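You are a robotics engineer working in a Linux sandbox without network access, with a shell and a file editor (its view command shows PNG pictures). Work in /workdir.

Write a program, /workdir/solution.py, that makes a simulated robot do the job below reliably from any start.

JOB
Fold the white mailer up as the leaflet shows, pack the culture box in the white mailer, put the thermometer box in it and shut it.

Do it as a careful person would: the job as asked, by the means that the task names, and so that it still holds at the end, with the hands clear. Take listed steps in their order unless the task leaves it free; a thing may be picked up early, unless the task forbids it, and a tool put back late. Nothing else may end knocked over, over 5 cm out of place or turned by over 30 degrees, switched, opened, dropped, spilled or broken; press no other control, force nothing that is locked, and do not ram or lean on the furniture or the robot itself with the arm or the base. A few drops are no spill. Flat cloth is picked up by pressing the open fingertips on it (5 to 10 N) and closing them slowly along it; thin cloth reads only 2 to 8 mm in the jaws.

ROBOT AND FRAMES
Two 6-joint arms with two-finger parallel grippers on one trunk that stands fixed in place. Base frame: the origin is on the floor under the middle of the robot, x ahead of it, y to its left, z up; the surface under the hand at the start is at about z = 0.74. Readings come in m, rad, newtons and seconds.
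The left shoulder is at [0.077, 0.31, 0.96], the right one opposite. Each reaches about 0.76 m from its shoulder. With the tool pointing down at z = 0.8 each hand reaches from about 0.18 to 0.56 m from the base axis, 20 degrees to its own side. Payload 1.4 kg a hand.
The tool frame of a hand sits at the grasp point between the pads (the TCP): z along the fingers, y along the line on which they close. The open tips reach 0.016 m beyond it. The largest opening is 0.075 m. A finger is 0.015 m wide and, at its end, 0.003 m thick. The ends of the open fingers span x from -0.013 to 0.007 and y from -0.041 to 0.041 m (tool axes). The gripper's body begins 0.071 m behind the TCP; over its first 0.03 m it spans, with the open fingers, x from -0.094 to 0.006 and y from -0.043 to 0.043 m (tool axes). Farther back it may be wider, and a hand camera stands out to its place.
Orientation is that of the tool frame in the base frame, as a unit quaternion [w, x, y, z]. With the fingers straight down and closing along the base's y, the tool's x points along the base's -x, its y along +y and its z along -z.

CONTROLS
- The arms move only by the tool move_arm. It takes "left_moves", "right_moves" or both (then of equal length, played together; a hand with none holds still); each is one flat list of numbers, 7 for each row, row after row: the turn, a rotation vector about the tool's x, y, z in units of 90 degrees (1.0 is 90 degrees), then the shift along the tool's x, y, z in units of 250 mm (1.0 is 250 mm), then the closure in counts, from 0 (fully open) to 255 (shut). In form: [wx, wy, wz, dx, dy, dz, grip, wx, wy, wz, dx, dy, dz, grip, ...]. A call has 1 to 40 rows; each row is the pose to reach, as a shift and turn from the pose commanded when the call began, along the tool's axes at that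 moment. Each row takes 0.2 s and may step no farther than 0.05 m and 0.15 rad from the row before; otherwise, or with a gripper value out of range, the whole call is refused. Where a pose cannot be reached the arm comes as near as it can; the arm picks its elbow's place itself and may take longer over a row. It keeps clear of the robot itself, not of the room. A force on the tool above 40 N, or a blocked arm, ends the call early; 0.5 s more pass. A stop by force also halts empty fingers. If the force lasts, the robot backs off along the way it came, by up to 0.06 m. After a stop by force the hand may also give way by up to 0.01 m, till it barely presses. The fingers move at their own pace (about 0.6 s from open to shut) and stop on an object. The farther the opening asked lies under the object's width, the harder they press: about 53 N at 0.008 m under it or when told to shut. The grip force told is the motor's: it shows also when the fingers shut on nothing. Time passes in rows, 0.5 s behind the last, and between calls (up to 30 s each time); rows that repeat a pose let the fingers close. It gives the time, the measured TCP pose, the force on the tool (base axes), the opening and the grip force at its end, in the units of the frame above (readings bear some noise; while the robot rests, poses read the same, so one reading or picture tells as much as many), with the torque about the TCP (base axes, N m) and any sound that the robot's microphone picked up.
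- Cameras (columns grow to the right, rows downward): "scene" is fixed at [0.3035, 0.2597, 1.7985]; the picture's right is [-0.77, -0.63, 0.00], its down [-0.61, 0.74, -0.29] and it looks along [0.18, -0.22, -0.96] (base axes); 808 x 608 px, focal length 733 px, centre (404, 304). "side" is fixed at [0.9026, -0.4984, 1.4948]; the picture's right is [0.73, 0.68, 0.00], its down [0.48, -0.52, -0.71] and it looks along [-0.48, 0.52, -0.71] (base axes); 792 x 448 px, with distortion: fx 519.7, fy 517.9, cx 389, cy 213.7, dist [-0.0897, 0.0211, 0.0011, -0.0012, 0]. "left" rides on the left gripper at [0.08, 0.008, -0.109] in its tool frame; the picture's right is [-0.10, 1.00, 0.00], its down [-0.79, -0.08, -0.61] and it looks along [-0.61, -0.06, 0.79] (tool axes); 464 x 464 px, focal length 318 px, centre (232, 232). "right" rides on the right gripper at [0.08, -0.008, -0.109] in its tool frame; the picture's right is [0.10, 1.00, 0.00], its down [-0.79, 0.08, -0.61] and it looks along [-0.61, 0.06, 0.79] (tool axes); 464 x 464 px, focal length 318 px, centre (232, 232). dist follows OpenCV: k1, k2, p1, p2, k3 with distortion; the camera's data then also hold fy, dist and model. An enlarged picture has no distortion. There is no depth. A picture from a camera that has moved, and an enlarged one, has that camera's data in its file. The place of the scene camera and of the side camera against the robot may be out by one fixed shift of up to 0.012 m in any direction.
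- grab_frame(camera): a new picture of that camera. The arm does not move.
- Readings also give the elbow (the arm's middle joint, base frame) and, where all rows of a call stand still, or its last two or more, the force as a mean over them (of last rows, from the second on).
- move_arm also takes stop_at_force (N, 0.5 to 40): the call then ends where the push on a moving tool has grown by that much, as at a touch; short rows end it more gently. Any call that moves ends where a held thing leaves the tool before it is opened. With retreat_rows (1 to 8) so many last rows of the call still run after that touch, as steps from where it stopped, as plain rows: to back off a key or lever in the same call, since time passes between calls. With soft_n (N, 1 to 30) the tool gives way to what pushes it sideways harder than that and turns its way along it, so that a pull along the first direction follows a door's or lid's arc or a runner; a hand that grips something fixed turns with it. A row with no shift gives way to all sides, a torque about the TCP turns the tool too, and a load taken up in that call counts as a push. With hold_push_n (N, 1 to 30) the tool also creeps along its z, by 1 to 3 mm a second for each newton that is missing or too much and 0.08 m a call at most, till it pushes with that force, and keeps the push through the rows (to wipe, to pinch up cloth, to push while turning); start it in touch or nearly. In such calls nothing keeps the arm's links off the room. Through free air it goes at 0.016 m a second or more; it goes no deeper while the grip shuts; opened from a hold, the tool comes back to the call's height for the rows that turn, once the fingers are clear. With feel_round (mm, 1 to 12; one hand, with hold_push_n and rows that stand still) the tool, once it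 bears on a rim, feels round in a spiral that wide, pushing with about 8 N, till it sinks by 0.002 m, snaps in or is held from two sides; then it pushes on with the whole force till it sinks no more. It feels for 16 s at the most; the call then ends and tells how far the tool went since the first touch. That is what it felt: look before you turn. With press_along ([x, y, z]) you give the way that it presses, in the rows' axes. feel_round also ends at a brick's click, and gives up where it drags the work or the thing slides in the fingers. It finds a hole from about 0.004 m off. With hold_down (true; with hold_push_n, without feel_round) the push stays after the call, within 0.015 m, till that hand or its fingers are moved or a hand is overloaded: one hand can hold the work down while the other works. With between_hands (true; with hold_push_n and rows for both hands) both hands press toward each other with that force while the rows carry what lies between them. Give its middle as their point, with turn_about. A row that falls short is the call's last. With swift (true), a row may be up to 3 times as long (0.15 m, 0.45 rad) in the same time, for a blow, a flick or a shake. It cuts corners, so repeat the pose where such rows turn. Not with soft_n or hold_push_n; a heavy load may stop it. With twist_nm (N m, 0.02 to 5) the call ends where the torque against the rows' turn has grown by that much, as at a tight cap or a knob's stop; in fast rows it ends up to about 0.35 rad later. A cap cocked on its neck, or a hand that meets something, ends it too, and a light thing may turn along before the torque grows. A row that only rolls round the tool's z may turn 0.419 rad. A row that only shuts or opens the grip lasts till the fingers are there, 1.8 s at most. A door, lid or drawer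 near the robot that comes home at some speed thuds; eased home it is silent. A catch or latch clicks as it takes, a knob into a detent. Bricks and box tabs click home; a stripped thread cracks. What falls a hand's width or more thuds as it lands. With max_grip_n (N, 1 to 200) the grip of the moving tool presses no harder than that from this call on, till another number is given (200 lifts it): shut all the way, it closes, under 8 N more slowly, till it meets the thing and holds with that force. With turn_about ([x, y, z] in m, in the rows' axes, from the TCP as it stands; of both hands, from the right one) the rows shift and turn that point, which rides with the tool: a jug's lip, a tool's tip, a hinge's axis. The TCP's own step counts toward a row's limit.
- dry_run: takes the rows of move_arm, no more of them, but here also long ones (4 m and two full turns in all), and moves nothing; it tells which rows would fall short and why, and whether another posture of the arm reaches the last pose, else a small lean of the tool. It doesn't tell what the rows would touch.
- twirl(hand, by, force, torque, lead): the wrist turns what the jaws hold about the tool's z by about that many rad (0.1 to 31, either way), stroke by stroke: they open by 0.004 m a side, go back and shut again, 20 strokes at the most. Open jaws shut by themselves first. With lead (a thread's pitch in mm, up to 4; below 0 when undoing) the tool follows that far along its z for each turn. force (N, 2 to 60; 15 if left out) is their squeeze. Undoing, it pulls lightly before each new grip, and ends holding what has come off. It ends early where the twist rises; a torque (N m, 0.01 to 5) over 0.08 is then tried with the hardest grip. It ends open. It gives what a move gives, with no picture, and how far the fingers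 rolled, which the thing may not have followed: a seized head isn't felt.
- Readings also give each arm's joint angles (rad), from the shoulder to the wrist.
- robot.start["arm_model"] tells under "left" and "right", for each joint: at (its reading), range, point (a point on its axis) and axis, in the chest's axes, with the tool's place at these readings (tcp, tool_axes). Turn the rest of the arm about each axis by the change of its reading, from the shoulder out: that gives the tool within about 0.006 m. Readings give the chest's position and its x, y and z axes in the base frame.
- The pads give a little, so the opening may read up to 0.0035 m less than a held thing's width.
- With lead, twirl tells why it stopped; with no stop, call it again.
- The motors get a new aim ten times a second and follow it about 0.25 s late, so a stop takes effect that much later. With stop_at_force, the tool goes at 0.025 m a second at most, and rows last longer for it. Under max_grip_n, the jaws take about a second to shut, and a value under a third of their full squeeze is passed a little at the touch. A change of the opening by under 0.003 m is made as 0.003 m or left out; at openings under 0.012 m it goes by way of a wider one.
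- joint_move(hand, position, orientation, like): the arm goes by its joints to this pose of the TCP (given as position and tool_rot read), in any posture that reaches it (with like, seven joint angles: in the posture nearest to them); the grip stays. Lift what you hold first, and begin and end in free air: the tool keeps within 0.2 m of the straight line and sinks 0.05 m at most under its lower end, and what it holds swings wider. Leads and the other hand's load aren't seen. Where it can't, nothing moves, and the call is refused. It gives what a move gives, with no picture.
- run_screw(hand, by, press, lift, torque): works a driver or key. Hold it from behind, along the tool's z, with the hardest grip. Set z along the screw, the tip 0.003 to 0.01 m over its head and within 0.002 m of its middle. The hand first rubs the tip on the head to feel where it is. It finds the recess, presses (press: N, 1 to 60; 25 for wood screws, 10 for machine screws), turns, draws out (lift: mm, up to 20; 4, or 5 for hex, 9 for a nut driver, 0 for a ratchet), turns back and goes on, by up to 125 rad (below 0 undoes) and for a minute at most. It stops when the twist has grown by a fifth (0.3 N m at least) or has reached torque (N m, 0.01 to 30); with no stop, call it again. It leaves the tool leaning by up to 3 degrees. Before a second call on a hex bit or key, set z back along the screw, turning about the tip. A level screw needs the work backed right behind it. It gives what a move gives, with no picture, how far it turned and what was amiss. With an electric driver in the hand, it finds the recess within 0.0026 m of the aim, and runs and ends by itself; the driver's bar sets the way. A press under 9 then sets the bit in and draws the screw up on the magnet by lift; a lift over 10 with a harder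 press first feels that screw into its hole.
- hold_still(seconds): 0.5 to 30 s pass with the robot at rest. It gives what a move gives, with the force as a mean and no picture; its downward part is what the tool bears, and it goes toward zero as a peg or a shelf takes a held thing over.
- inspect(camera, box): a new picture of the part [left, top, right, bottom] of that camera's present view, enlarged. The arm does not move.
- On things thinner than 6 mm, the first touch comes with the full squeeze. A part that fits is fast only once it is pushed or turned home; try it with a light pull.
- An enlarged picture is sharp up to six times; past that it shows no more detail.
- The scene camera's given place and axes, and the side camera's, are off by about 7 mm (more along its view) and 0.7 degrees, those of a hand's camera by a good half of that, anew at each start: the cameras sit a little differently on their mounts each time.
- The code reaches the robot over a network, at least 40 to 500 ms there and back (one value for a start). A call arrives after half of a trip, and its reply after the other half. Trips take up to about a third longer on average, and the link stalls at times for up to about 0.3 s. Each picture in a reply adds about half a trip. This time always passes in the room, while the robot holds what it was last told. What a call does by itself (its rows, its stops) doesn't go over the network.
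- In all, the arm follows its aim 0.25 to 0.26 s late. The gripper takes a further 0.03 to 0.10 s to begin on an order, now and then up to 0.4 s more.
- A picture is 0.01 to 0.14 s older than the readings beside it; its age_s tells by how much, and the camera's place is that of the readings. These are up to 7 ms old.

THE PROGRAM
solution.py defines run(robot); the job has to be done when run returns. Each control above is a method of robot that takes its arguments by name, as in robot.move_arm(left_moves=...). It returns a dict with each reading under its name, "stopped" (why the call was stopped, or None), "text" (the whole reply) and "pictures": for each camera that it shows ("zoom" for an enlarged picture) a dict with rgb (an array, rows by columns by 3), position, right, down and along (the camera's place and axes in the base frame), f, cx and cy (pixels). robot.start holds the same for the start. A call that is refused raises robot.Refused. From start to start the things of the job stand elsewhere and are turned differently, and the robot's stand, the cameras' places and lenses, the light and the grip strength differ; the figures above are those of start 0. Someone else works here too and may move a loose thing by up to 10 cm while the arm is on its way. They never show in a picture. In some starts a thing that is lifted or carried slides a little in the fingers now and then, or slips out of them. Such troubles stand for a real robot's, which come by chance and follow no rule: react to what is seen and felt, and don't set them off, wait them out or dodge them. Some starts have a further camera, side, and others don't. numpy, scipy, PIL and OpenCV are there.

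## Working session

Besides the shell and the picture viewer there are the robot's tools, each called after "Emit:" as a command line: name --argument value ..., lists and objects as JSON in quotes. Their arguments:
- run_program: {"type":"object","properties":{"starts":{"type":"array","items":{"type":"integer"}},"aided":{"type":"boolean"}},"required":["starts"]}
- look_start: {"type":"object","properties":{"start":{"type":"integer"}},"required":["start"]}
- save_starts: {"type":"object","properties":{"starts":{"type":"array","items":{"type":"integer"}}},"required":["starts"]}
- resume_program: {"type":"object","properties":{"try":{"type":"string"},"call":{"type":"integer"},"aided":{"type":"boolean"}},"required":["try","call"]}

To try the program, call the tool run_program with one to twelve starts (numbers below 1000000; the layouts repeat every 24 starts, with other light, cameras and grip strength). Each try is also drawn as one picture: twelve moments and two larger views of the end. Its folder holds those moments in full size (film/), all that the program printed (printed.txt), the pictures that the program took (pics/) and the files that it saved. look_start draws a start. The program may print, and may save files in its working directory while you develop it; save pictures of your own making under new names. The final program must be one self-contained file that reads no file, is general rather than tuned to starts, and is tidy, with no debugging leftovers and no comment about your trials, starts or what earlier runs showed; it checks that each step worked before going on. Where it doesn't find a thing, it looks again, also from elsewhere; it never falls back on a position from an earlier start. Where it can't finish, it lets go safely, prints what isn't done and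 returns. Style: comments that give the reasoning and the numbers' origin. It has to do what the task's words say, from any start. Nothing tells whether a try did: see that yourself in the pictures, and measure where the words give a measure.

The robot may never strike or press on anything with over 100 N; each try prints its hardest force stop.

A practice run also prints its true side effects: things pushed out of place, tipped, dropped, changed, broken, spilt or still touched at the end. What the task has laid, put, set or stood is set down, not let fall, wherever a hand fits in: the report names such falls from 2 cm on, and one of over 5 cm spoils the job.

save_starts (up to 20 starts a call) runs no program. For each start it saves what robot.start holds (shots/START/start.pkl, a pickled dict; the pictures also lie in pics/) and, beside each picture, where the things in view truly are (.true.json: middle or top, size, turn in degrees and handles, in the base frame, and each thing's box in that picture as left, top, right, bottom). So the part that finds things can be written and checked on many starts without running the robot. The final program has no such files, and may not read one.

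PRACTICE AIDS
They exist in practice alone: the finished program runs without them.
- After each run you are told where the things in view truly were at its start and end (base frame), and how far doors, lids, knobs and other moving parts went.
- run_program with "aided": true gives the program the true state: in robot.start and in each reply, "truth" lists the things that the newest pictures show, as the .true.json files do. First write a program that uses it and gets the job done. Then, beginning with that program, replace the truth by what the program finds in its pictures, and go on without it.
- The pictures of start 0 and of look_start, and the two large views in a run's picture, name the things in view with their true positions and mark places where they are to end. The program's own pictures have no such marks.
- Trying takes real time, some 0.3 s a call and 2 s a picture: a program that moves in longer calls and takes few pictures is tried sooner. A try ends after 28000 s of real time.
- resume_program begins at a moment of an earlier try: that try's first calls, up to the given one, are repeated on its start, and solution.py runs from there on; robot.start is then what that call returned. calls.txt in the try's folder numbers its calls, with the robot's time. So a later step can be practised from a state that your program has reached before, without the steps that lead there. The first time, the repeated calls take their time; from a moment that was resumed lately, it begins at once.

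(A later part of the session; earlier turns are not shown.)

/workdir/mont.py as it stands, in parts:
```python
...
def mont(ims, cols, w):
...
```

View /workdir/runs/004_start0/film.png

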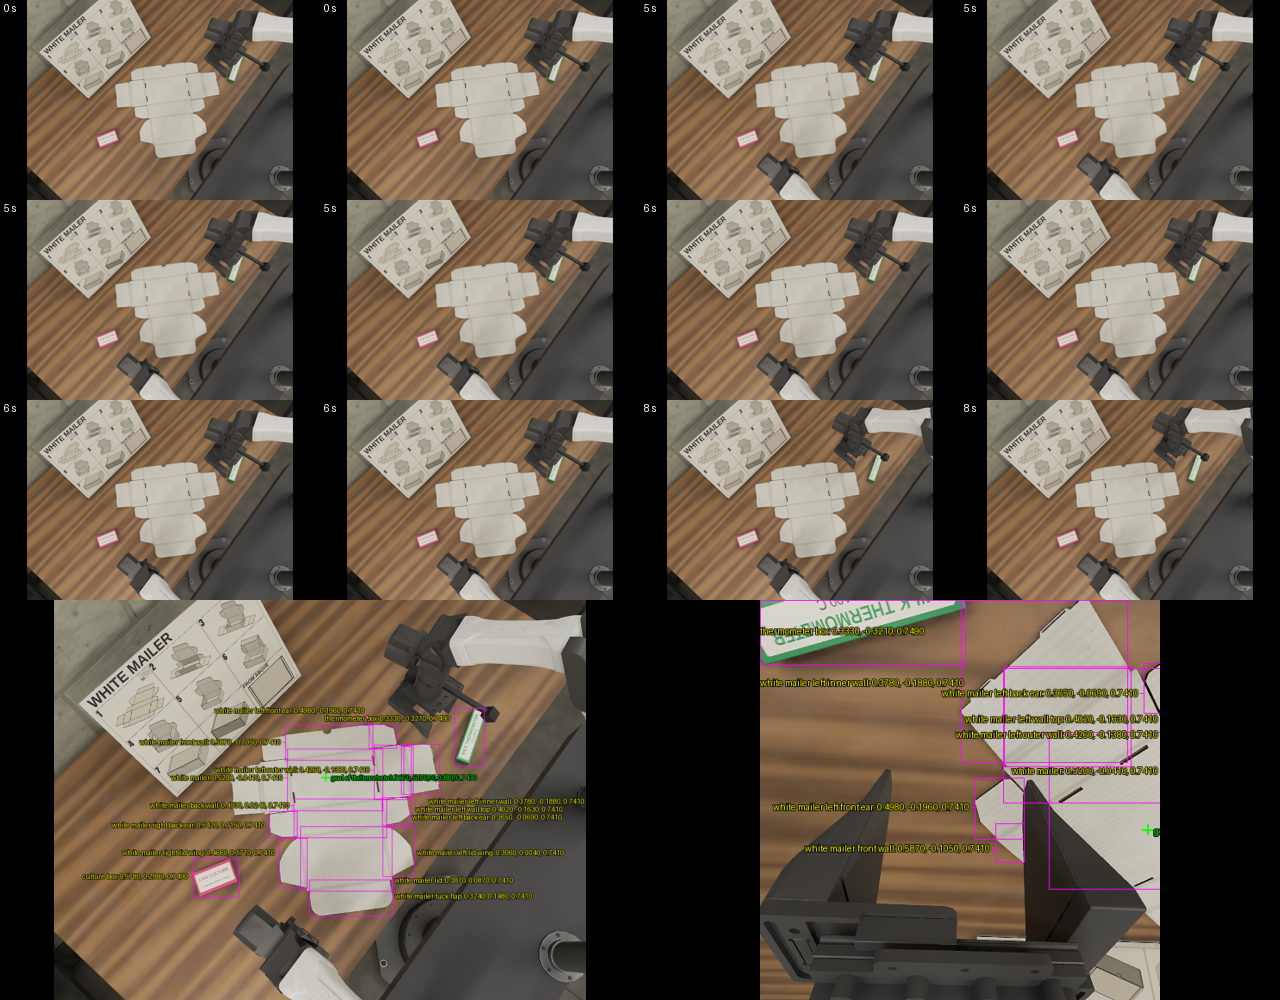

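```bash
cd /workdir; cat > src/kin0.py <<'E'
import pickle, numpy as np
from scipy.spatial.transform import Rotation as Ro
for s in [0,1,5]:
    st=pickle.load(open(f'/workdir/shots/{s}/start.pkl','rb'))
    for h in ['left','right']:
        m=st['arm_model'][h]; idx=[0,1,3,4,5,6]
        at=np.array(m['at'])[idx]; P=np.array(m['point'])[idx]; A=np.array(m['axis'])[idx]; A/=np.linalg.norm(A,axis=1)[:,None]
        p=np.array(m['tcp']); R=np.array(m['tool_axes']).T
        q=np.array([0,0,np.pi/2,np.pi/2,np.pi/2,0])
        for i in range(6):
            r=Ro.from_rotvec(A[i]*(q[i]-at[i])).as_matrix()
            P[i+1:]=(P[i+1:]-P[i])@r.T+P[i]; A[i+1:]=A[i+1:]@r.T; p=r@(p-P[i])+P[i]; R=r@R
        print(s,h,np.round(P,4).tolist(),np.round(A,3).tolist(),p.round(4),R.round(3).tolist())
E
python3 src/kin0.py
cat > solution.py <<'E'
import numpy as np, time, sys, os, pickle, json
from scipy.spatial.transform import Rotation as Ro
def quat(R):
    q=Ro.from_matrix(R).as_quat(); return [q[3],q[0],q[1],q[2]]
def frame(z,x):
    z=np.array(z,float); z/=np.linalg.norm(z); x=np.array(x,float); x-=z*(x@z); x/=np.linalg.norm(x); return np.stack([x,np.cross(z,x),z],1)
def proj(c,p):
    d=np.array(p)-c['position']; return np.array([c['cx']+c['f']*(d@c['right'])/(d@c['along']),c['cy']+c['f']*(d@c['down'])/(d@c['along'])])
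def run(robot):
    sc=robot.start['pictures']['scene']; log=[]
    robot.joint_move(hand='right',position=[0.3,-0.45,0.95],orientation=[0,0,1,0])
    p=np.array([0.5,0.12,1.0]); v=sc['position']-p; v/=np.linalg.norm(v)
    z=np.array([1,-0.4,0]); z=z-v*(z@v); z/=np.linalg.norm(z)
    for name,x in [('top',v),('side',np.cross(v,z)),('side2',-np.cross(v,z))]:
        for g in [0,255]:
            R=frame(z,x)
            try:
                robot.joint_move(hand='left',position=list(p),orientation=quat(R))
            except robot.Refused as e: print(e); continue
            robot.move_arm(left_moves=[0,0,0,0,0,0,g]*2)
            r=robot.hold_still(seconds=1)
            u=proj(sc,p-z*0.09)
            im=robot.inspect(camera='scene',box=[u[0]-160,u[1]-120,u[0]+160,u[1]+120])['pictures']['zoom']
            u=proj(sc,p-z*0.03)
            im2=robot.inspect(camera='scene',box=[u[0]-72,u[1]-54,u[0]+72,u[1]+54])['pictures']['zoom']
            log.append((name,g,r['left_position'],r['left_tool_rot'],im,im2))
    pickle.dump(log,open('log.pkl','wb'))
E
```

```text
0 left [[0.06, 0.3, -0.0409], [0.08, 0.2999, 0.0], [0.08, 0.3, 0.264], [0.325, 0.3, 0.324], [0.3645, 0.3, 0.25], [0.325, 0.3, 0.2147]] [[0.0, 0.0, -1.0], [-0.0, 1.0, 0.0], [-0.0, 1.0, -0.0], [-0.0, 1.0, -0.0], [1.0, 0.0, 0.0], [-0.0, 0.0, 1.0]] [0.2811 0.3001 0.0837] [[-1.0, 0.0, 0.0], [-0.0, 1.0, -0.0], [-0.0, -0.0, -1.0]]
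0 right [[0.06, -0.3, -0.0409], [0.08, -0.2999, 0.0], [0.08, -0.3, 0.264], [0.325, -0.3, 0.324], [0.3645, -0.3, 0.25], [0.325, -0.3, 0.2148]] [[0.0, 0.0, 1.0], [-0.0, 1.0, 0.0], [-0.0, 1.0, 0.0], [-0.0, 1.0, 0.0], [-1.0, -0.0, -0.0], [0.0, 0.0, -1.0]] [ 0.2811 -0.3     0.0837] [[-1.0, -0.0, 0.0], [-0.0, 1.0, 0.0], [-0.0, 0.0, -1.0]]
1 left [[0.06, 0.3, -0.0409], [0.08, 0.3, 0.0], [0.08, 0.3, 0.264], [0.325, 0.3, 0.3241], [0.3645, 0.3, 0.2501], [0.325, 0.3, 0.2147]] [[0.0, 0.0, -1.0], [0.0, 1.0, 0.0], [0.0, 1.0, -0.0], [0.0, 1.0, -0.0], [1.0, -0.0, -0.0], [0.0, 0.0, 1.0]] [0.2809 0.3    0.0837] [[-1.0, 0.0, -0.0], [0.0, 1.0, -0.0], [0.0, -0.0, -1.0]]
1 right [[0.06, -0.3, -0.0409], [0.08, -0.3, 0.0], [0.08, -0.3, 0.264], [0.325, -0.3, 0.324], [0.3645, -0.3, 0.25], [0.325, -0.3, 0.2147]] [[0.0, 0.0, 1.0], [-0.0, 1.0, 0.0], [-0.0, 1.0, -0.0], [-0.0, 1.0, -0.0], [-1.0, 0.0, -0.0], [-0.0, -0.0, -1.0]] [ 0.2811 -0.3     0.0837] [[-1.0, 0.0, -0.0], [0.0, 1.0, -0.0], [-0.0, 0.0, -1.0]]
5 left [[0.06, 0.3, -0.0409], [0.08, 0.2999, 0.0], [0.08, 0.3, 0.264], [0.325, 0.3, 0.324], [0.3646, 0.3, 0.25], [0.325, 0.3, 0.2148]] [[0.0, 0.0, -1.0], [0.0, 1.0, 0.0], [0.0, 1.0, -0.0], [0.0, 1.0, -0.0], [1.0, -0.0, 0.0], [-0.0, 0.0, 1.0]] [0.281  0.3    0.0837] [[-1.0, 0.0, 0.0], [0.0, 1.0, -0.0], [-0.0, 0.0, -1.0]]
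5 right [[0.06, -0.3, -0.0409], [0.08, -0.3, 0.0], [0.0801, -0.3, 0.264], [0.3251, -0.3, 0.324], [0.3645, -0.3001, 0.2499], [0.325, -0.3, 0.2147]] [[0.0, 0.0, 1.0], [0.0, 1.0, 0.0], [0.0, 1.0, -0.0], [0.0, 1.0, 0.0], [-1.0, 0.0, 0.0], [-0.0, -0.0, -1.0]] [ 0.281  -0.3     0.0837] [[-1.0, 0.0, -0.0], [0.0, 1.0, -0.0], [0.0, -0.0, -1.0]]
```

Emit:
run_program --starts '[0]'

```text
start 0: the program ran to its end; ended at 2 s after 7 calls; force stops 0; side effects: none; picture: runs/005_start0/film.png
truly, at the start (base frame, m): white mailer middle [0.52, -0.041, 0.741], turned 46.0 degrees; culture box middle [0.578, 0.298, 0.749], turned -119.0 degrees; white mailer inside top [0.517, -0.038, 0.743], turned 46.0 degrees; thermometer box middle [0.333, -0.321, 0.749], turned -74.0 degrees; white mailer left inner wall middle [0.378, -0.188, 0.741], turned to 0.0 degrees (shut 90.0, open 0.0); white mailer left wall top middle [0.402, -0.163, 0.741], turned to 0.0 degrees (shut 90.0, open 0.0); white mailer left outer wall middle [0.426, -0.138, 0.741], turned to 0.0 degrees (shut 90.0, open 0.0); white mailer left back ear middle [0.365, -0.069, 0.741], turned to 0.0 degrees (shut 90.0, open 0.0); white mailer left front ear middle [0.498, -0.196, 0.741], turned to -0.0 degrees (shut 90.0, open 0.0); white mailer left lid wing middle [0.306, 0.004, 0.741], turned to 0.0 degrees (shut 90.0, open 0.0); white mailer back wall middle [0.453, 0.024, 0.741], turned to -0.0 degrees (shut 90.0, open 0.0); white mailer front wall middle [0.587, -0.105, 0.741], turned to 0.0 degrees (shut 90.0, open 0.0); white mailer lid middle [0.387, 0.087, 0.741], turned to -0.0 degrees (shut 90.0, open 0.0); white mailer tuck flap middle [0.324, 0.148, 0.741], turned to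 -0.0 degrees (shut 90.0, open 0.0); white mailer right back ear middle [0.542, 0.115, 0.741], turned to 0.0 degrees (shut 90.0, open 0.0); white mailer right outer wall middle [0.613, 0.057, 0.741], turned to 0.0 degrees (shut 90.0, open 0.0)
truly, at the end (base frame, m): white mailer middle [0.52, -0.041, 0.741], turned 46.0 degrees; culture box middle [0.578, 0.298, 0.749], turned -119.0 degrees; white mailer inside top [0.517, -0.038, 0.743], turned 46.0 degrees; thermometer box middle [0.333, -0.321, 0.749], turned -74.0 degrees; white mailer left inner wall middle [0.378, -0.188, 0.741], turned to 0.0 degrees (shut 90.0, open 0.0); white mailer left wall top middle [0.402, -0.163, 0.741], turned to 0.0 degrees (shut 90.0, open 0.0); white mailer left front ear middle [0.498, -0.196, 0.741], turned to -0.0 degrees (shut 90.0, open 0.0); white mailer left outer wall middle [0.426, -0.138, 0.741], turned to 0.0 degrees (shut 90.0, open 0.0); white mailer tuck flap middle [0.324, 0.148, 0.741], turned to -0.0 degrees (shut 90.0, open 0.0); white mailer right lid wing middle [0.466, 0.171, 0.741], turned to 0.0 degrees (shut 90.0, open 0.0); white mailer left back ear middle [0.365, -0.069, 0.741], turned to 0.0 degrees (shut 90.0, open 0.0)
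truly, parts that move: white mailer left inner wall turns from 90 (shut) to 0 (open) degrees: 0 at the start, 0 to 0 on the way, 0 at the end; white mailer left wall top turns from 90 (shut) to 0 (open) degrees: 0 at the start, 0 to 0 on the way, 0 at the end; white mailer left outer wall turns from 90 (shut) to 0 (open) degrees: 0 at the start, 0 to 0 on the way, 0 at the end; white mailer left back ear turns from 90 (shut) to 0 (open) degrees: 0 at the start, 0 to 0 on the way, 0 at the end; white mailer left front ear turns from 90 (shut) to 0 (open) degrees: -0 at the start, -0 to -0 on the way, -0 at the end; white mailer left lid wing turns from 90 (shut) to 0 (open) degrees: 0 at the start, 0 to 0 on the way, 0 at the end; white mailer back wall turns from 90 (shut) to 0 (open) degrees: -0 at the start, -0 to -0 on the way, -0 at the end; white mailer front wall turns from 90 (shut) to 0 (open) degrees: 0 at the start, 0 to 0 on the way, 0 at the end
it found no way there; nothing moved
it found no way there; nothing moved
it found no way there; nothing moved
it found no way there; nothing moved
it found no way there; nothing moved
it found no way there; nothing moved
```

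```bash
cd /workdir; cat > src/a_base.py <<'E'
import numpy as np
import cv2
from scipy.optimize import least_squares
from scipy.spatial.transform import Rotation

HANDS = ("left", "right")
SIDE = {"left": 1.0, "right": -1.0}
EX, EY, EZ = np.eye(3)
TABLE = 0.74


def unit(v):
    v = np.asarray(v, float)
    return v / np.linalg.norm(v)


def turn(axis, angle):
    """Rotation matrix about a unit axis."""
    x, y, z = axis
    k = np.array([[0, -z, y], [z, 0, -x], [-y, x, 0]], float)
    return np.eye(3) + np.sin(angle) * k + (1 - np.cos(angle)) * (k @ k)


def rotmat(v):
    a = np.linalg.norm(v)
    return turn(np.asarray(v) / a, a) if a > 1e-12 else np.eye(3)


def rotvec(r):
    return Rotation.from_matrix(r).as_rotvec()


def pose(r=None, p=None):
    t = np.eye(4)
    if r is not None:
        t[:3, :3] = r
    if p is not None:
        t[:3, 3] = p
    return t


def inv(t):
    return pose(t[:3, :3].T, -t[:3, :3].T @ t[:3, 3])


def apply(t, p):
    return np.asarray(p, float) @ t[:3, :3].T + t[:3, 3]


def twist(v):
    """Pose from six numbers: a rotation vector and a shift."""
    return pose(rotmat(v[:3]), v[3:6])


def about(point, axis, angle):
    r = turn(axis, angle)
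    return pose(r, np.asarray(point, float) - r @ point)


def frame(z, x):
    """Tool axes with the fingers along z and the camera's side towards x."""
    z = unit(z)
    x = unit(np.asarray(x, float) - z * np.dot(x, z))
    return np.stack([x, np.cross(z, x), z], 1)


def blend(a, b, s):
    r = a[:3, :3] @ rotmat(s * rotvec(a[:3, :3].T @ b[:3, :3]))
    return pose(r, a[:3, 3] + s * (b[:3, 3] - a[:3, 3]))


def apart(a, b):
    """Distance and angle between two poses."""
    c = (np.trace(a[:3, :3].T @ b[:3, :3]) - 1) / 2
    return np.linalg.norm(a[:3, 3] - b[:3, 3]), np.arccos(np.clip(c, -1, 1))


def wrap(a):
    return (a + np.pi) % (2 * np.pi) - np.pi


# ---------------------------------------------------------------- the arms
# The links are those of robot.start["arm_model"], turned to the joint angles
# Q_REF: upper arm upright, forearm level, fingers straight down.
Q_REF = np.array([0, 0, np.pi / 2, np.pi / 2, np.pi / 2, 0])
Q_MIN = np.array([-2.583, -1.536, 0.035, -1.536, 0.035, -2.059])
Q_MAX = np.array([3.019, 2.059, 3.054, 1.536, 3.107, 2.059])
R_DOWN = np.diag([-1.0, 1.0, -1.0])
WRIST_IN_TOOL = np.array([-0.044, 0.0, -0.1663])
UPPER, FORE, FORE_BEND = 0.264, np.hypot(0.245, 0.06), np.arctan2(0.06, 0.245)


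def joint_lines(hand):
    s = SIDE[hand]
    points = np.array([[0.06, 0.3 * s, 0.96], [0.08, 0.3 * s, 0.96], [0.08, 0.3 * s, 1.224],
                       [0.325, 0.3 * s, 1.284], [0.325, 0.3 * s, 1.21], [0.325, 0.3 * s, 1.21]])
    axes = np.array([-s * EZ, EY, EY, EY, s * EX, s * EZ])
    return points, axes


LINES = {hand: joint_lines(hand) for hand in HANDS}


def forward(hand, q):
    """Tool pose, and the joints' points and axes, at the joint angles q."""
    points, axes = LINES[hand]
    r, p = np.eye(3), np.zeros(3)
    pts, axs = np.zeros((6, 3)), np.zeros((6, 3))
    for i in range(6):
        pts[i], axs[i] = r @ points[i] + p, r @ axes[i]
        r = r @ turn(axes[i], q[i] - Q_REF[i])
        p = pts[i] - r @ points[i]
    r = r @ R_DOWN
    return pose(r, pts[5] - r @ WRIST_IN_TOOL), pts, axs


def inverse(hand, t):
    """Joint angles (elbow up) for a tool pose, and the least margin to a limit in rad."""
    s = SIDE[hand]
    w = apply(t, WRIST_IN_TOOL) - LINES[hand][0][0]
    yaw = np.arctan2(w[1], w[0])
    m = turn(EZ, -yaw) @ t[:3, :3] @ R_DOWN
    pitch = np.arctan2(m[0, 2], m[2, 2])
    lean = -np.arcsin(np.clip(m[1, 2], -1, 1))
    roll = np.arctan2(m[1, 0], m[1, 1])
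    x = np.hypot(w[0], w[1]) - 0.02 + 0.074 * np.sin(pitch)
    z = w[2] + 0.074 * np.cos(pitch)
    d = np.hypot(x, z)
    spare = UPPER + FORE - d
    d = np.clip(d, 0.02, UPPER + FORE - 1e-6)
    q2 = np.arctan2(x, z) - np.arccos((UPPER ** 2 + d * d - FORE ** 2) / (2 * UPPER * d))
    q3 = np.pi - np.arccos((UPPER ** 2 + FORE ** 2 - d * d) / (2 * UPPER * FORE)) + FORE_BEND
    q = np.array([-s * yaw, q2, q3, pitch - q2 - q3 + np.pi, s * lean + np.pi / 2, s * roll])
    # A stretched elbow counts as a limit too: 0.01 m of spare reach is worth 0.1 rad.
    return q, min((q - Q_MIN).min(), (Q_MAX - q).min(), 10 * spare)
E
cat > src/t_kin.py <<'E'
from a_base import *
import pickle
st=pickle.load(open('/workdir/shots/3/start.pkl','rb'))
for h in HANDS:
    q=np.array(st[h+'_joint angles'])[[0,1,3,4,5,6]]; T,_,_=forward(h,q); print(T[:3,3],st[h+'_position'],Rotation.from_matrix(T[:3,:3]).as_quat(),st[h+'_tool_rot'])
    for k in range(3):
        q=np.random.uniform([-1,0,.8,-1,.6,-2],[1,1.2,2.5,1,2.5,2]); print(np.abs(inverse(h,forward(h,q)[0])[0]-q).max())
for z in [0.76,0.82,0.95]:
  for r in np.arange(0.1,0.72,0.05):
    ok=[a for a in range(-90,120,5) if inverse('left',pose(turn(EY,-np.radians(a))@R_DOWN,[0.06+r,0.3,z]))[1]>0.05]
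    print(z,round(r,2),(min(ok),max(ok)) if ok else None,end=' | ')
  print()
E
cd src; python3 t_kin.py
```

```text
[0.27406624 0.02088929 0.95235875] [0.2742, 0.0209, 0.9525] [ 0.00694279  0.99991407 -0.00267734  0.01079243] [0.01, 0.007, 1.0, -0.004]
1.3322676295501878e-15
1.9984014443252818e-15
2.6645352591003757e-15
[ 0.29797247 -0.26170309  0.94942073] [0.2975, -0.2619, 0.9492] [-0.00401373  0.99996353  0.00282794  0.00698862] [0.006, -0.004, 1.0, 0.003]
8.881784197001252e-16
6.661338147750939e-16
8.881784197001252e-16
0.76 0.1 (-85, 5) | 0.76 0.15 (-70, 20) | 0.76 0.2 (-60, 30) | 0.76 0.25 (-45, 40) | 0.76 0.3 (-35, 55) | 0.76 0.35 (-25, 60) | 0.76 0.4 (-20, 65) | 0.76 0.45 (-5, 70) | 0.76 0.5 (5, 75) | 0.76 0.55 (20, 80) | 0.76 0.6 (30, 90) | 0.76 0.65 (40, 100) | 0.76 0.7 (55, 110) | 
0.82 0.1 (-80, 25) | 0.82 0.15 (-65, 30) | 0.82 0.2 (-50, 35) | 0.82 0.25 (-40, 45) | 0.82 0.3 (-30, 55) | 0.82 0.35 (-25, 70) | 0.82 0.4 (-15, 70) | 0.82 0.45 (-5, 75) | 0.82 0.5 (10, 80) | 0.82 0.55 (20, 85) | 0.82 0.6 (30, 90) | 0.82 0.65 (45, 100) | 0.82 0.7 (55, 115) | 
0.95 0.1 (-25, 45) | 0.95 0.15 (-25, 55) | 0.95 0.2 (-20, 65) | 0.95 0.25 (-15, 70) | 0.95 0.3 (-10, 75) | 0.95 0.35 (-5, 85) | 0.95 0.4 (0, 90) | 0.95 0.45 (10, 90) | 0.95 0.5 (20, 95) | 0.95 0.55 (30, 100) | 0.95 0.6 (40, 105) | 0.95 0.65 (50, 110) | 0.95 0.7 (65, 115) | 
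```

```bash
cd /workdir; cat > src/dev0.py <<'E'
from a_base import *
import pickle
def quat(t):
    q=Rotation.from_matrix(t[:3,:3]).as_quat(); return [float(q[3]),float(q[0]),float(q[1]),float(q[2])]
def readpose(r,h):
    w,x,y,z=r[h+'_tool_rot']; return pose(Rotation.from_quat([x,y,z,w]).as_matrix(), r[h+'_position'])
def readq(r,h): return np.array(r[h+'_joint angles'])[[0,1,3,4,5,6]]
def proj(c,p):
    d=np.array(p)-c['position']; return np.stack([c['cx']+c['f']*(d@c['right'])/(d@c['along']),c['cy']+c['f']*(d@c['down'])/(d@c['along'])],-1)
class Rig:
    def __init__(s,robot):
        s.robot=robot; s.cmd={}; s.grip={h:0 for h in HANDS}; s.r=robot.start; s.log=[]
    def jm(s,h,t):
        q=inverse(h,t)[0]
        s.r=s.robot.joint_move(hand=h,position=t[:3,3].tolist(),orientation=quat(t),like=np.insert(q,2,0).tolist()); s.cmd[h]=t; return s.r
    def rows(s,tr,**kw):
        n=len(next(iter(tr.values())))
        for k in range(0,n,40):
            a={}
            for h,ts in tr.items():
                o=[]
                for t in ts[k:k+40]:
                    d=inv(s.cmd[h])@t; o+=(rotvec(d[:3,:3])/(np.pi/2)).tolist()+(d[:3,3]/.25).tolist()+[s.grip[h]]
                a[h+'_moves']=o; s.cmd[h]=t
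            s.r=s.robot.move_arm(**a,**kw)
            if s.r['stopped']: print('STOP',s.r['stopped'])
        return s.r
    def go(s,tg,step=0.03,astep=0.12,rest=2,joint=False):
        n=1
        for h,t in tg.items():
            d,a=apart(s.cmd[h],t); n=max(n,int(np.ceil(d/step)),int(np.ceil(a/astep)))
        return s.rows({h:[blend(s.cmd[h],t,(i+1)/n) for i in range(n)]+[t]*rest for h,t in tg.items()})
E
cat > solution.py <<'E'
import sys; sys.path.insert(0,'/workdir/src')
from dev0 import *
def run(robot):
    g=Rig(robot)
    sc=robot.start['pictures']['scene']; log=[]
    g.jm('right',pose(R_DOWN,[0.3,-0.45,0.95]))
    p=np.array([0.6,0.0,1.0]); v=unit(sc['position']-p)
    z=np.array([1,-0.5,0]); z=unit(z-v*(z@v))
    for name,x in [('bot',-v),('side',np.cross(v,z)),('side2',-np.cross(v,z))]:
        T=pose(frame(z,x),p); print(inverse('left',T))
        try: g.jm('left',T)
        except robot.Refused as e: print(e); continue
        for gr in [0,255]:
            g.grip['left']=gr; g.go({'left':T})
            r=robot.hold_still(seconds=1)
            u=proj(sc,p-z*0.09)
            im=robot.inspect(camera='scene',box=[u[0]-160,u[1]-120,u[0]+160,u[1]+120])['pictures']['zoom']
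            u=proj(sc,p-z*0.03)
            im2=robot.inspect(camera='scene',box=[u[0]-80,u[1]-60,u[0]+80,u[1]+60])['pictures']['zoom']
            log.append((name,gr,readpose(r,'left'),im,im2))
    pickle.dump(log,open('log.pkl','wb'))
E
```

```text
(no output)
```

Emit:
run_program --starts '[0]'

```text
start 0: the program ran to its end; ended at 2 s after 4 calls; force stops 0; side effects: none; picture: runs/006_start0/film.png
truly, at the start (base frame, m): white mailer middle [0.52, -0.041, 0.741], turned 46.0 degrees; culture box middle [0.578, 0.298, 0.749], turned -119.0 degrees; white mailer inside top [0.517, -0.038, 0.743], turned 46.0 degrees; thermometer box middle [0.333, -0.321, 0.749], turned -74.0 degrees; white mailer left inner wall middle [0.378, -0.188, 0.741], turned to 0.0 degrees (shut 90.0, open 0.0); white mailer left wall top middle [0.402, -0.163, 0.741], turned to 0.0 degrees (shut 90.0, open 0.0); white mailer left outer wall middle [0.426, -0.138, 0.741], turned to 0.0 degrees (shut 90.0, open 0.0); white mailer left back ear middle [0.365, -0.069, 0.741], turned to 0.0 degrees (shut 90.0, open 0.0); white mailer left front ear middle [0.498, -0.196, 0.741], turned to -0.0 degrees (shut 90.0, open 0.0); white mailer left lid wing middle [0.306, 0.004, 0.741], turned to 0.0 degrees (shut 90.0, open 0.0); white mailer back wall middle [0.453, 0.024, 0.741], turned to -0.0 degrees (shut 90.0, open 0.0); white mailer front wall middle [0.587, -0.105, 0.741], turned to 0.0 degrees (shut 90.0, open 0.0); white mailer lid middle [0.387, 0.087, 0.741], turned to -0.0 degrees (shut 90.0, open 0.0); white mailer tuck flap middle [0.324, 0.148, 0.741], turned to -0.0 degrees (shut 90.0, open 0.0); white mailer right back ear middle [0.542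, 0.115, 0.741], turned to 0.0 degrees (shut 90.0, open 0.0); white mailer right outer wall middle [0.613, 0.057, 0.741], turned to 0.0 degrees (shut 90.0, open 0.0)
truly, at the end (base frame, m): white mailer middle [0.52, -0.041, 0.741], turned 46.0 degrees; culture box middle [0.578, 0.298, 0.749], turned -119.0 degrees; white mailer inside top [0.517, -0.038, 0.743], turned 46.0 degrees; thermometer box middle [0.333, -0.321, 0.749], turned -74.0 degrees; white mailer left inner wall middle [0.378, -0.188, 0.741], turned to 0.0 degrees (shut 90.0, open 0.0); white mailer left wall top middle [0.402, -0.163, 0.741], turned to 0.0 degrees (shut 90.0, open 0.0); white mailer left front ear middle [0.498, -0.196, 0.741], turned to -0.0 degrees (shut 90.0, open 0.0); white mailer left outer wall middle [0.426, -0.138, 0.741], turned to 0.0 degrees (shut 90.0, open 0.0); white mailer tuck flap middle [0.324, 0.148, 0.741], turned to -0.0 degrees (shut 90.0, open 0.0); white mailer right lid wing middle [0.466, 0.171, 0.741], turned to 0.0 degrees (shut 90.0, open 0.0); white mailer left back ear middle [0.365, -0.069, 0.741], turned to 0.0 degrees (shut 90.0, open 0.0)
truly, parts that move: white mailer left inner wall turns from 90 (shut) to 0 (open) degrees: 0 at the start, 0 to 0 on the way, 0 at the end; white mailer left wall top turns from 90 (shut) to 0 (open) degrees: 0 at the start, 0 to 0 on the way, 0 at the end; white mailer left outer wall turns from 90 (shut) to 0 (open) degrees: 0 at the start, 0 to 0 on the way, 0 at the end; white mailer left back ear turns from 90 (shut) to 0 (open) degrees: 0 at the start, 0 to 0 on the way, 0 at the end; white mailer left front ear turns from 90 (shut) to 0 (open) degrees: -0 at the start, -0 to -0 on the way, -0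 at the end; white mailer left lid wing turns from 90 (shut) to 0 (open) degrees: 0 at the start, 0 to 0 on the way, 0 at the end; white mailer back wall turns from 90 (shut) to 0 (open) degrees: -0 at the start, -0 to -0 on the way, -0 at the end; white mailer front wall turns from 90 (shut) to 0 (open) degrees: 0 at the start, 0 to 0 on the way, 0 at the end
(array([ 0.53212768,  0.865454  ,  1.82306457, -1.55974249,  1.68580922,
        0.08302166]), np.float64(-0.023742487976180282))
it found no way there; nothing moved
(array([ 0.63192784,  1.02621759,  1.66283405, -1.56722355,  1.77588308,
       -1.53132105]), np.float64(-0.03122355350584849))
it found no way there; nothing moved
(array([ 0.44650079,  1.04046067,  1.69339592, -1.60228747,  1.60835223,
        1.69043555]), np.float64(-0.0662874681048744))
it found no way there; nothing moved
```

```bash
cd /workdir; sed -i 's/p=np.array(\[0.6,0.0,1.0\])/p=np.array([0.62,0.0,1.12])/' solution.py; cd src; python3 -c "
from dev0 import *
p=np.array([0.62,0,1.12]); v=unit(np.array([0.3035,0.2597,1.7985])-p); z=np.array([1,-0.5,0]); z=unit(z-v*(z@v))
for x in [-v,np.cross(v,z),-np.cross(v,z),v]: print(inverse('left',pose(frame(z,x),p)))
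"
```

```text
(array([ 0.51465765,  0.68794231,  1.64837363, -1.29192987,  1.68176172,
        0.08933649]), np.float64(0.24407012588939958))
(array([ 0.61034245,  0.84312827,  1.51140794, -1.31757944,  1.76432987,
       -1.53039443]), np.float64(0.21842056044350633))
(array([ 0.43390869,  0.84808429,  1.55352439, -1.35413894,  1.61187278,
        1.70070501]), np.float64(0.18186105717432666))
(array([ 0.5298188 ,  0.99712673,  1.40810398, -1.36174469,  1.69486693,
       -3.05993241]), np.float64(-1.0009324116996354))
```

Emit:
run_program --starts '[0]'

```text
start 0: the program ran to its end; ended at 2 s after 4 calls; force stops 0; side effects: none; picture: runs/007_start0/film.png
truly, at the start (base frame, m): white mailer middle [0.52, -0.041, 0.741], turned 46.0 degrees; culture box middle [0.578, 0.298, 0.749], turned -119.0 degrees; white mailer inside top [0.517, -0.038, 0.743], turned 46.0 degrees; thermometer box middle [0.333, -0.321, 0.749], turned -74.0 degrees; white mailer left inner wall middle [0.378, -0.188, 0.741], turned to 0.0 degrees (shut 90.0, open 0.0); white mailer left wall top middle [0.402, -0.163, 0.741], turned to 0.0 degrees (shut 90.0, open 0.0); white mailer left outer wall middle [0.426, -0.138, 0.741], turned to 0.0 degrees (shut 90.0, open 0.0); white mailer left back ear middle [0.365, -0.069, 0.741], turned to 0.0 degrees (shut 90.0, open 0.0); white mailer left front ear middle [0.498, -0.196, 0.741], turned to -0.0 degrees (shut 90.0, open 0.0); white mailer left lid wing middle [0.306, 0.004, 0.741], turned to 0.0 degrees (shut 90.0, open 0.0); white mailer back wall middle [0.453, 0.024, 0.741], turned to -0.0 degrees (shut 90.0, open 0.0); white mailer front wall middle [0.587, -0.105, 0.741], turned to 0.0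 degrees (shut 90.0, open 0.0); white mailer lid middle [0.387, 0.087, 0.741], turned to -0.0 degrees (shut 90.0, open 0.0); white mailer tuck flap middle [0.324, 0.148, 0.741], turned to -0.0 degrees (shut 90.0, open 0.0); white mailer right back ear middle [0.542, 0.115, 0.741], turned to 0.0 degrees (shut 90.0, open 0.0); white mailer right outer wall middle [0.613, 0.057, 0.741], turned to 0.0 degrees (shut 90.0, open 0.0)
truly, at the end (base frame, m): white mailer middle [0.52, -0.041, 0.741], turned 46.0 degrees; culture box middle [0.578, 0.298, 0.749], turned -119.0 degrees; white mailer inside top [0.517, -0.038, 0.743], turned 46.0 degrees; thermometer box middle [0.333, -0.321, 0.749], turned -74.0 degrees; white mailer left inner wall middle [0.378, -0.188, 0.741], turned to 0.0 degrees (shut 90.0, open 0.0); white mailer left wall top middle [0.402, -0.163, 0.741], turned to 0.0 degrees (shut 90.0, open 0.0); white mailer left front ear middle [0.498, -0.196, 0.741], turned to -0.0 degrees (shut 90.0, open 0.0); white mailer left outer wall middle [0.426, -0.138, 0.741], turned to 0.0 degrees (shut 90.0, open 0.0); white mailer tuck flap middle [0.324, 0.148, 0.741], turned to -0.0 degrees (shut 90.0, open 0.0); white mailer right lid wing middle [0.466, 0.171, 0.741], turned to 0.0 degrees (shut 90.0, open 0.0); white mailer left back ear middle [0.365, -0.069, 0.741], turned to 0.0 degrees (shut 90.0, open 0.0)
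truly, parts that move: white mailer left inner wall turns from 90 (shut) to 0 (open) degrees: 0 at the start, 0 to 0 on the way, 0 at the end; white mailer left wall top turns from 90 (shut) to 0 (open) degrees: 0 at the start, 0 to 0 on the way, 0 at the end; white mailer left outer wall turns from 90 (shut) to 0 (open) degrees: 0 at the start, 0 to 0 on the way, 0 at the end; white mailer left back ear turns from 90 (shut) to 0 (open) degrees: 0 at the start, 0 to 0 on the way, 0 at the end; white mailer left front ear turns from 90 (shut) to 0 (open) degrees: -0 at the start, -0 to -0 on the way, -0 at the end; white mailer left lid wing turns from 90 (shut) to 0 (open) degrees: 0 at the start, 0 to 0 on the way, 0 at the end; white mailer back wall turns from 90 (shut) to 0 (open) degrees: -0 at the start, -0 to -0 on the way, -0 at the end; white mailer front wall turns from 90 (shut) to 0 (open) degrees: 0 at the start, 0 to 0 on the way, 0 at the end
(array([ 0.51465765,  0.68794231,  1.64837363, -1.29192987,  1.68176172,
        0.08933649]), np.float64(0.24407012588939958))
it found no way there; nothing moved
(array([ 0.61034245,  0.84312827,  1.51140794, -1.31757944,  1.76432987,
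       -1.53039443]), np.float64(0.21842056044350633))
it found no way there; nothing moved
(array([ 0.43390869,  0.84808429,  1.55352439, -1.35413894,  1.61187278,
        1.70070501]), np.float64(0.18186105717432666))
it found no way there; nothing moved
```

```bash
cd /workdir; cat > src/t_grip.py <<'E'
from dev0 import *
import sys,glob
sys.path.insert(0,'/workdir'); from mont import mont
log=pickle.load(open(sorted(glob.glob('/workdir/runs/*/log.pkl'))[-1],'rb'))
out=[]
for name,gr,T,im,im2 in log:
    if (name,gr) not in [('bot',0),('bot',255),('side',255),('side2',0)]: continue
    S=3.0
    zs=np.arange(-260*S,40*S)/S; ws=np.arange(-120*S,120*S)/S
    Z,W=np.meshgrid(zs,ws)
    P=np.stack([0*Z,W,Z],-1) if name=='bot' else np.stack([W,0*Z,Z],-1)
    uv=proj(im,apply(T,P/1000)).astype('f4')-.5
    w=cv2.remap(im['rgb'],uv[...,0],uv[...,1],cv2.INTER_CUBIC)[...,::-1]
    w=(255*(w/255.)**0.55).astype('u1').copy()
    for z in range(-260,41,20):
        for x in range(-120,121,20): cv2.circle(w,(int((z+260)*S),int((x+120)*S)),2,(0,0,255) if x and z else (0,255,0),-1)
    cv2.putText(w,f'{name} {gr}',(10,30),0,1,(0,255,255),2); out.append(w)
cv2.imwrite('/workdir/v/a.png',mont(out,2,900))
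E
cd src; python3 t_grip.py
```

```text
Traceback (most recent call last):
  File "/workdir/src/t_grip.py", line 18, in <module>
    cv2.imwrite('/workdir/v/a.png',mont(out,2,900))
                                   ~~~~^^^^^^^^^^^
  File "/workdir/mont.py", line 6, in mont
    H=max(i.shape[0] for i in out)
ValueError: max() iterable argument is empty
```

View /workdir/v/a.png

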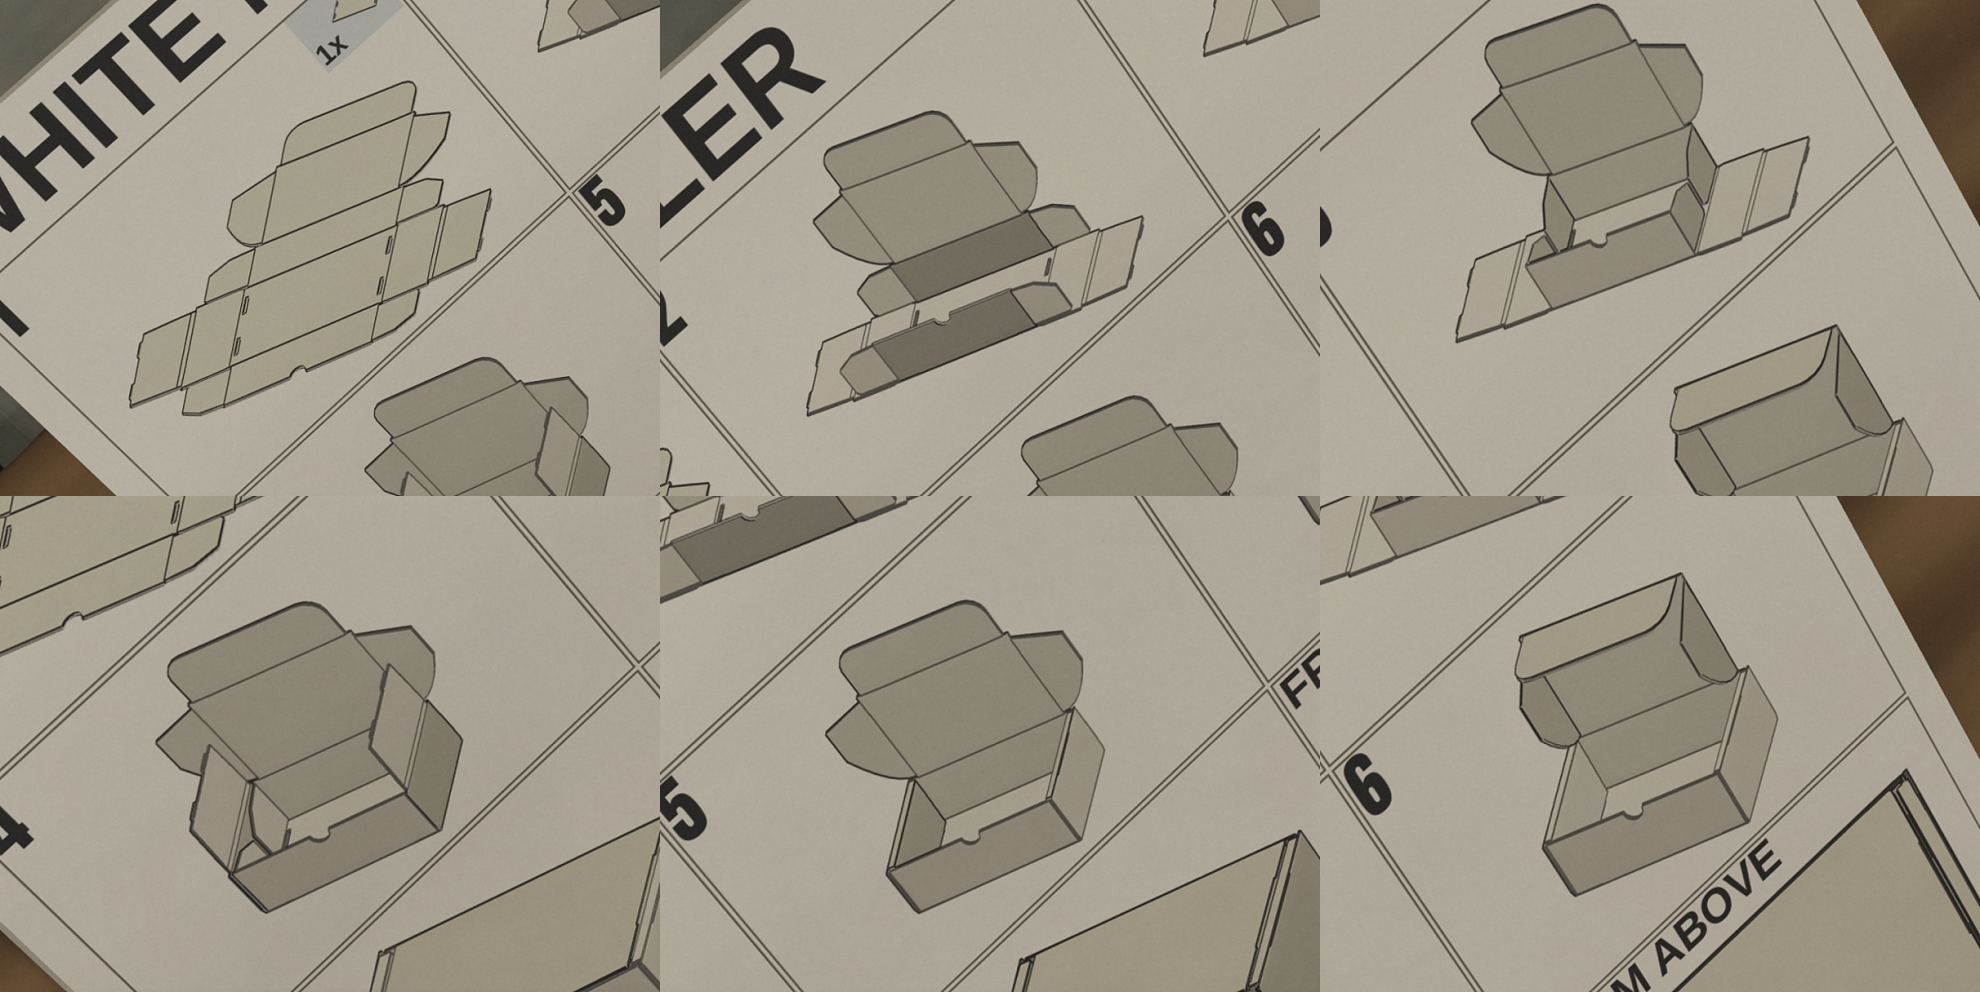

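```bash
cd /workdir; cat >> src/dev0.py <<'E'
    def goq(s,tg,rest=2,scale=1.0):
        qs={h:(inverse(h,s.cmd[h])[0],inverse(h,t)[0]) for h,t in tg.items()}
        n=1
        while True:
            tr={h:[forward(h,a+(b-a)*(i+1)/n)[0] for i in range(n)] for h,(a,b) in qs.items()}
            if all(apart(a,b)[0]<0.04*scale and apart(a,b)[1]<0.14*scale for h in tr for a,b in zip([s.cmd[h]]+tr[h],tr[h])): break
            n+=1
        return s.rows({h:t+[t[-1]]*rest for h,t in tr.items()})
def light(r): return {k:v for k,v in r.items() if k not in('pictures','truth','text')}
E
cat > solution.py <<'E'
import sys; sys.path.insert(0,'/workdir/src')
from dev0 import *
def run(robot):
    g=Rig(robot)
    sc=robot.start['pictures']['scene']; log=[]; data=[]
    home={h:pose(R_DOWN,[0.25,0.48*SIDE[h],0.97]) for h in HANDS}
    for h in HANDS: g.jm(h,home[h])
    p=np.array([0.6,0.0,1.05]); v=unit(sc['position']-p)
    z=np.array([1,-0.5,0]); z=unit(z-v*(z@v)); p[2]=1.1
    for name,x in [('bot',-v),('side',np.cross(v,z)),('side2',-np.cross(v,z))]:
        T=pose(frame(z,x),p)
        g.goq({'left':T})
        for gr in [0,255]:
            g.grip['left']=gr; g.go({'left':T})
            r=robot.hold_still(seconds=1)
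            u=proj(sc,p-z*0.09)
            im=robot.inspect(camera='scene',box=[u[0]-180,u[1]-135,u[0]+180,u[1]+135])['pictures']['zoom']
            u=proj(sc,p-z*0.03)
            im2=robot.inspect(camera='scene',box=[u[0]-90,u[1]-67,u[0]+90,u[1]+67])['pictures']['zoom']
            log.append((name,gr,readpose(r,'left'),im,im2))
    pickle.dump(log,open('log.pkl','wb'))
    g.goq({'left':home['left']})
    rng=np.random.default_rng(0)
    for h in HANDS:
        for k in range(24):
            while True:
                p=np.array([rng.uniform(.3,.52),rng.uniform(-.15,.15),rng.uniform(.80,.92)])
                d=unit([p[0]-.06,p[1]-.3*SIDE[h],0]); yaw=np.arctan2(d[1],d[0])
                R=turn(EZ,yaw)@turn(EY,-rng.uniform(-.3,.7))@turn(EX,rng.uniform(-.5,.5))@turn(EZ,rng.uniform(-1.5,1.5))@R_DOWN
                T=pose(R,p)
                if inverse(h,T)[1]>0.1: break
            g.grip[h]=[0,255,128][k%3]
            q0=readq(g.r,h)
            r1=g.goq({h:T},rest=0); r2=robot.hold_still(seconds=0.5); r3=g.r=robot.hold_still(seconds=1.5)
            im=robot.grab_frame(camera=h)['pictures'][h]
            # small follow-up moves
            fol=[]
            for j in range(3):
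                T2=T.copy(); T2[:3,3]+=rng.normal(size=3)*[0.003,0.006,0.012][j]
                qa=readq(g.r,h); ra=g.go({h:T2},rest=1,step=0.01); g.r=robot.hold_still(seconds=0.5); fol.append((qa,T2,light(ra),light(g.r)))
            data.append((h,T,q0,light(r1),light(r2),light(r3),im,fol))
        g.goq({h:home[h]})
    pickle.dump(data,open('data.pkl','wb'))
E
```

```text
(no output)
```

Emit:
run_program --starts '[0]'

```text
start 0: the program ran to its end; ended at 655 s after 512 calls; force stops 0; side effects: none; picture: runs/008_start0/film.png
truly, at the start (base frame, m): white mailer middle [0.52, -0.041, 0.741], turned 46.0 degrees; culture box middle [0.578, 0.298, 0.749], turned -119.0 degrees; white mailer inside top [0.517, -0.038, 0.743], turned 46.0 degrees; thermometer box middle [0.333, -0.321, 0.749], turned -74.0 degrees; white mailer left inner wall middle [0.378, -0.188, 0.741], turned to 0.0 degrees (shut 90.0, open 0.0); white mailer left wall top middle [0.402, -0.163, 0.741], turned to 0.0 degrees (shut 90.0, open 0.0); white mailer left outer wall middle [0.426, -0.138, 0.741], turned to 0.0 degrees (shut 90.0, open 0.0); white mailer left back ear middle [0.365, -0.069, 0.741], turned to 0.0 degrees (shut 90.0, open 0.0); white mailer left front ear middle [0.498, -0.196, 0.741], turned to -0.0 degrees (shut 90.0, open 0.0); white mailer left lid wing middle [0.306, 0.004, 0.741], turned to 0.0 degrees (shut 90.0, open 0.0); white mailer back wall middle [0.453, 0.024, 0.741], turned to -0.0 degrees (shut 90.0, open 0.0); white mailer front wall middle [0.587, -0.105, 0.741], turned to 0.0 degrees (shut 90.0, open 0.0); white mailer lid middle [0.387, 0.087, 0.741], turned to -0.0 degrees (shut 90.0, open 0.0); white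 mailer tuck flap middle [0.324, 0.148, 0.741], turned to -0.0 degrees (shut 90.0, open 0.0); white mailer right back ear middle [0.542, 0.115, 0.741], turned to 0.0 degrees (shut 90.0, open 0.0); white mailer right outer wall middle [0.613, 0.057, 0.741], turned to 0.0 degrees (shut 90.0, open 0.0)
truly, at the end (base frame, m): white mailer middle [0.52, -0.041, 0.741], turned 46.0 degrees; culture box middle [0.578, 0.298, 0.749], turned -119.0 degrees; white mailer inside top [0.517, -0.038, 0.743], turned 46.0 degrees; thermometer box middle [0.333, -0.321, 0.749], turned -74.0 degrees; white mailer left inner wall middle [0.378, -0.188, 0.741], turned to 0.0 degrees (shut 90.0, open 0.0); white mailer tuck flap middle [0.324, 0.148, 0.741], turned to -0.0 degrees (shut 90.0, open 0.0); white mailer left wall top middle [0.402, -0.163, 0.741], turned to 0.0 degrees (shut 90.0, open 0.0); white mailer left front ear middle [0.498, -0.196, 0.741], turned to -0.0 degrees (shut 90.0, open 0.0); white mailer right lid wing middle [0.466, 0.171, 0.741], turned to 0.0 degrees (shut 90.0, open 0.0); white mailer left outer wall middle [0.426, -0.138, 0.741], turned to 0.0 degrees (shut 90.0, open 0.0)
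truly, parts that move: white mailer left inner wall turns from 90 (shut) to 0 (open) degrees: 0 at the start, 0 to 0 on the way, 0 at the end; white mailer left wall top turns from 90 (shut) to 0 (open) degrees: 0 at the start, 0 to 0 on the way, 0 at the end; white mailer left outer wall turns from 90 (shut) to 0 (open) degrees: 0 at the start, 0 to 0 on the way, 0 at the end; white mailer left back ear turns from 90 (shut) to 0 (open) degrees: 0 at the start, 0 to 0 on the way, 0 at the end; white mailer left front ear turns from 90 (shut) to 0 (open) degrees: -0 at the start, -0 to -0 on the way, -0 at the end; white mailer left lid wing turns from 90 (shut) to 0 (open) degrees: 0 at the start, 0 to 0 on the way, 0 at the end; white mailer back wall turns from 90 (shut) to 0 (open) degrees: -0 at the start, -0 to -0 on the way, -0 at the end; white mailer front wall turns from 90 (shut) to 0 (open) degrees: 0 at the start, 0 to 0 on the way, 0 at the end
```

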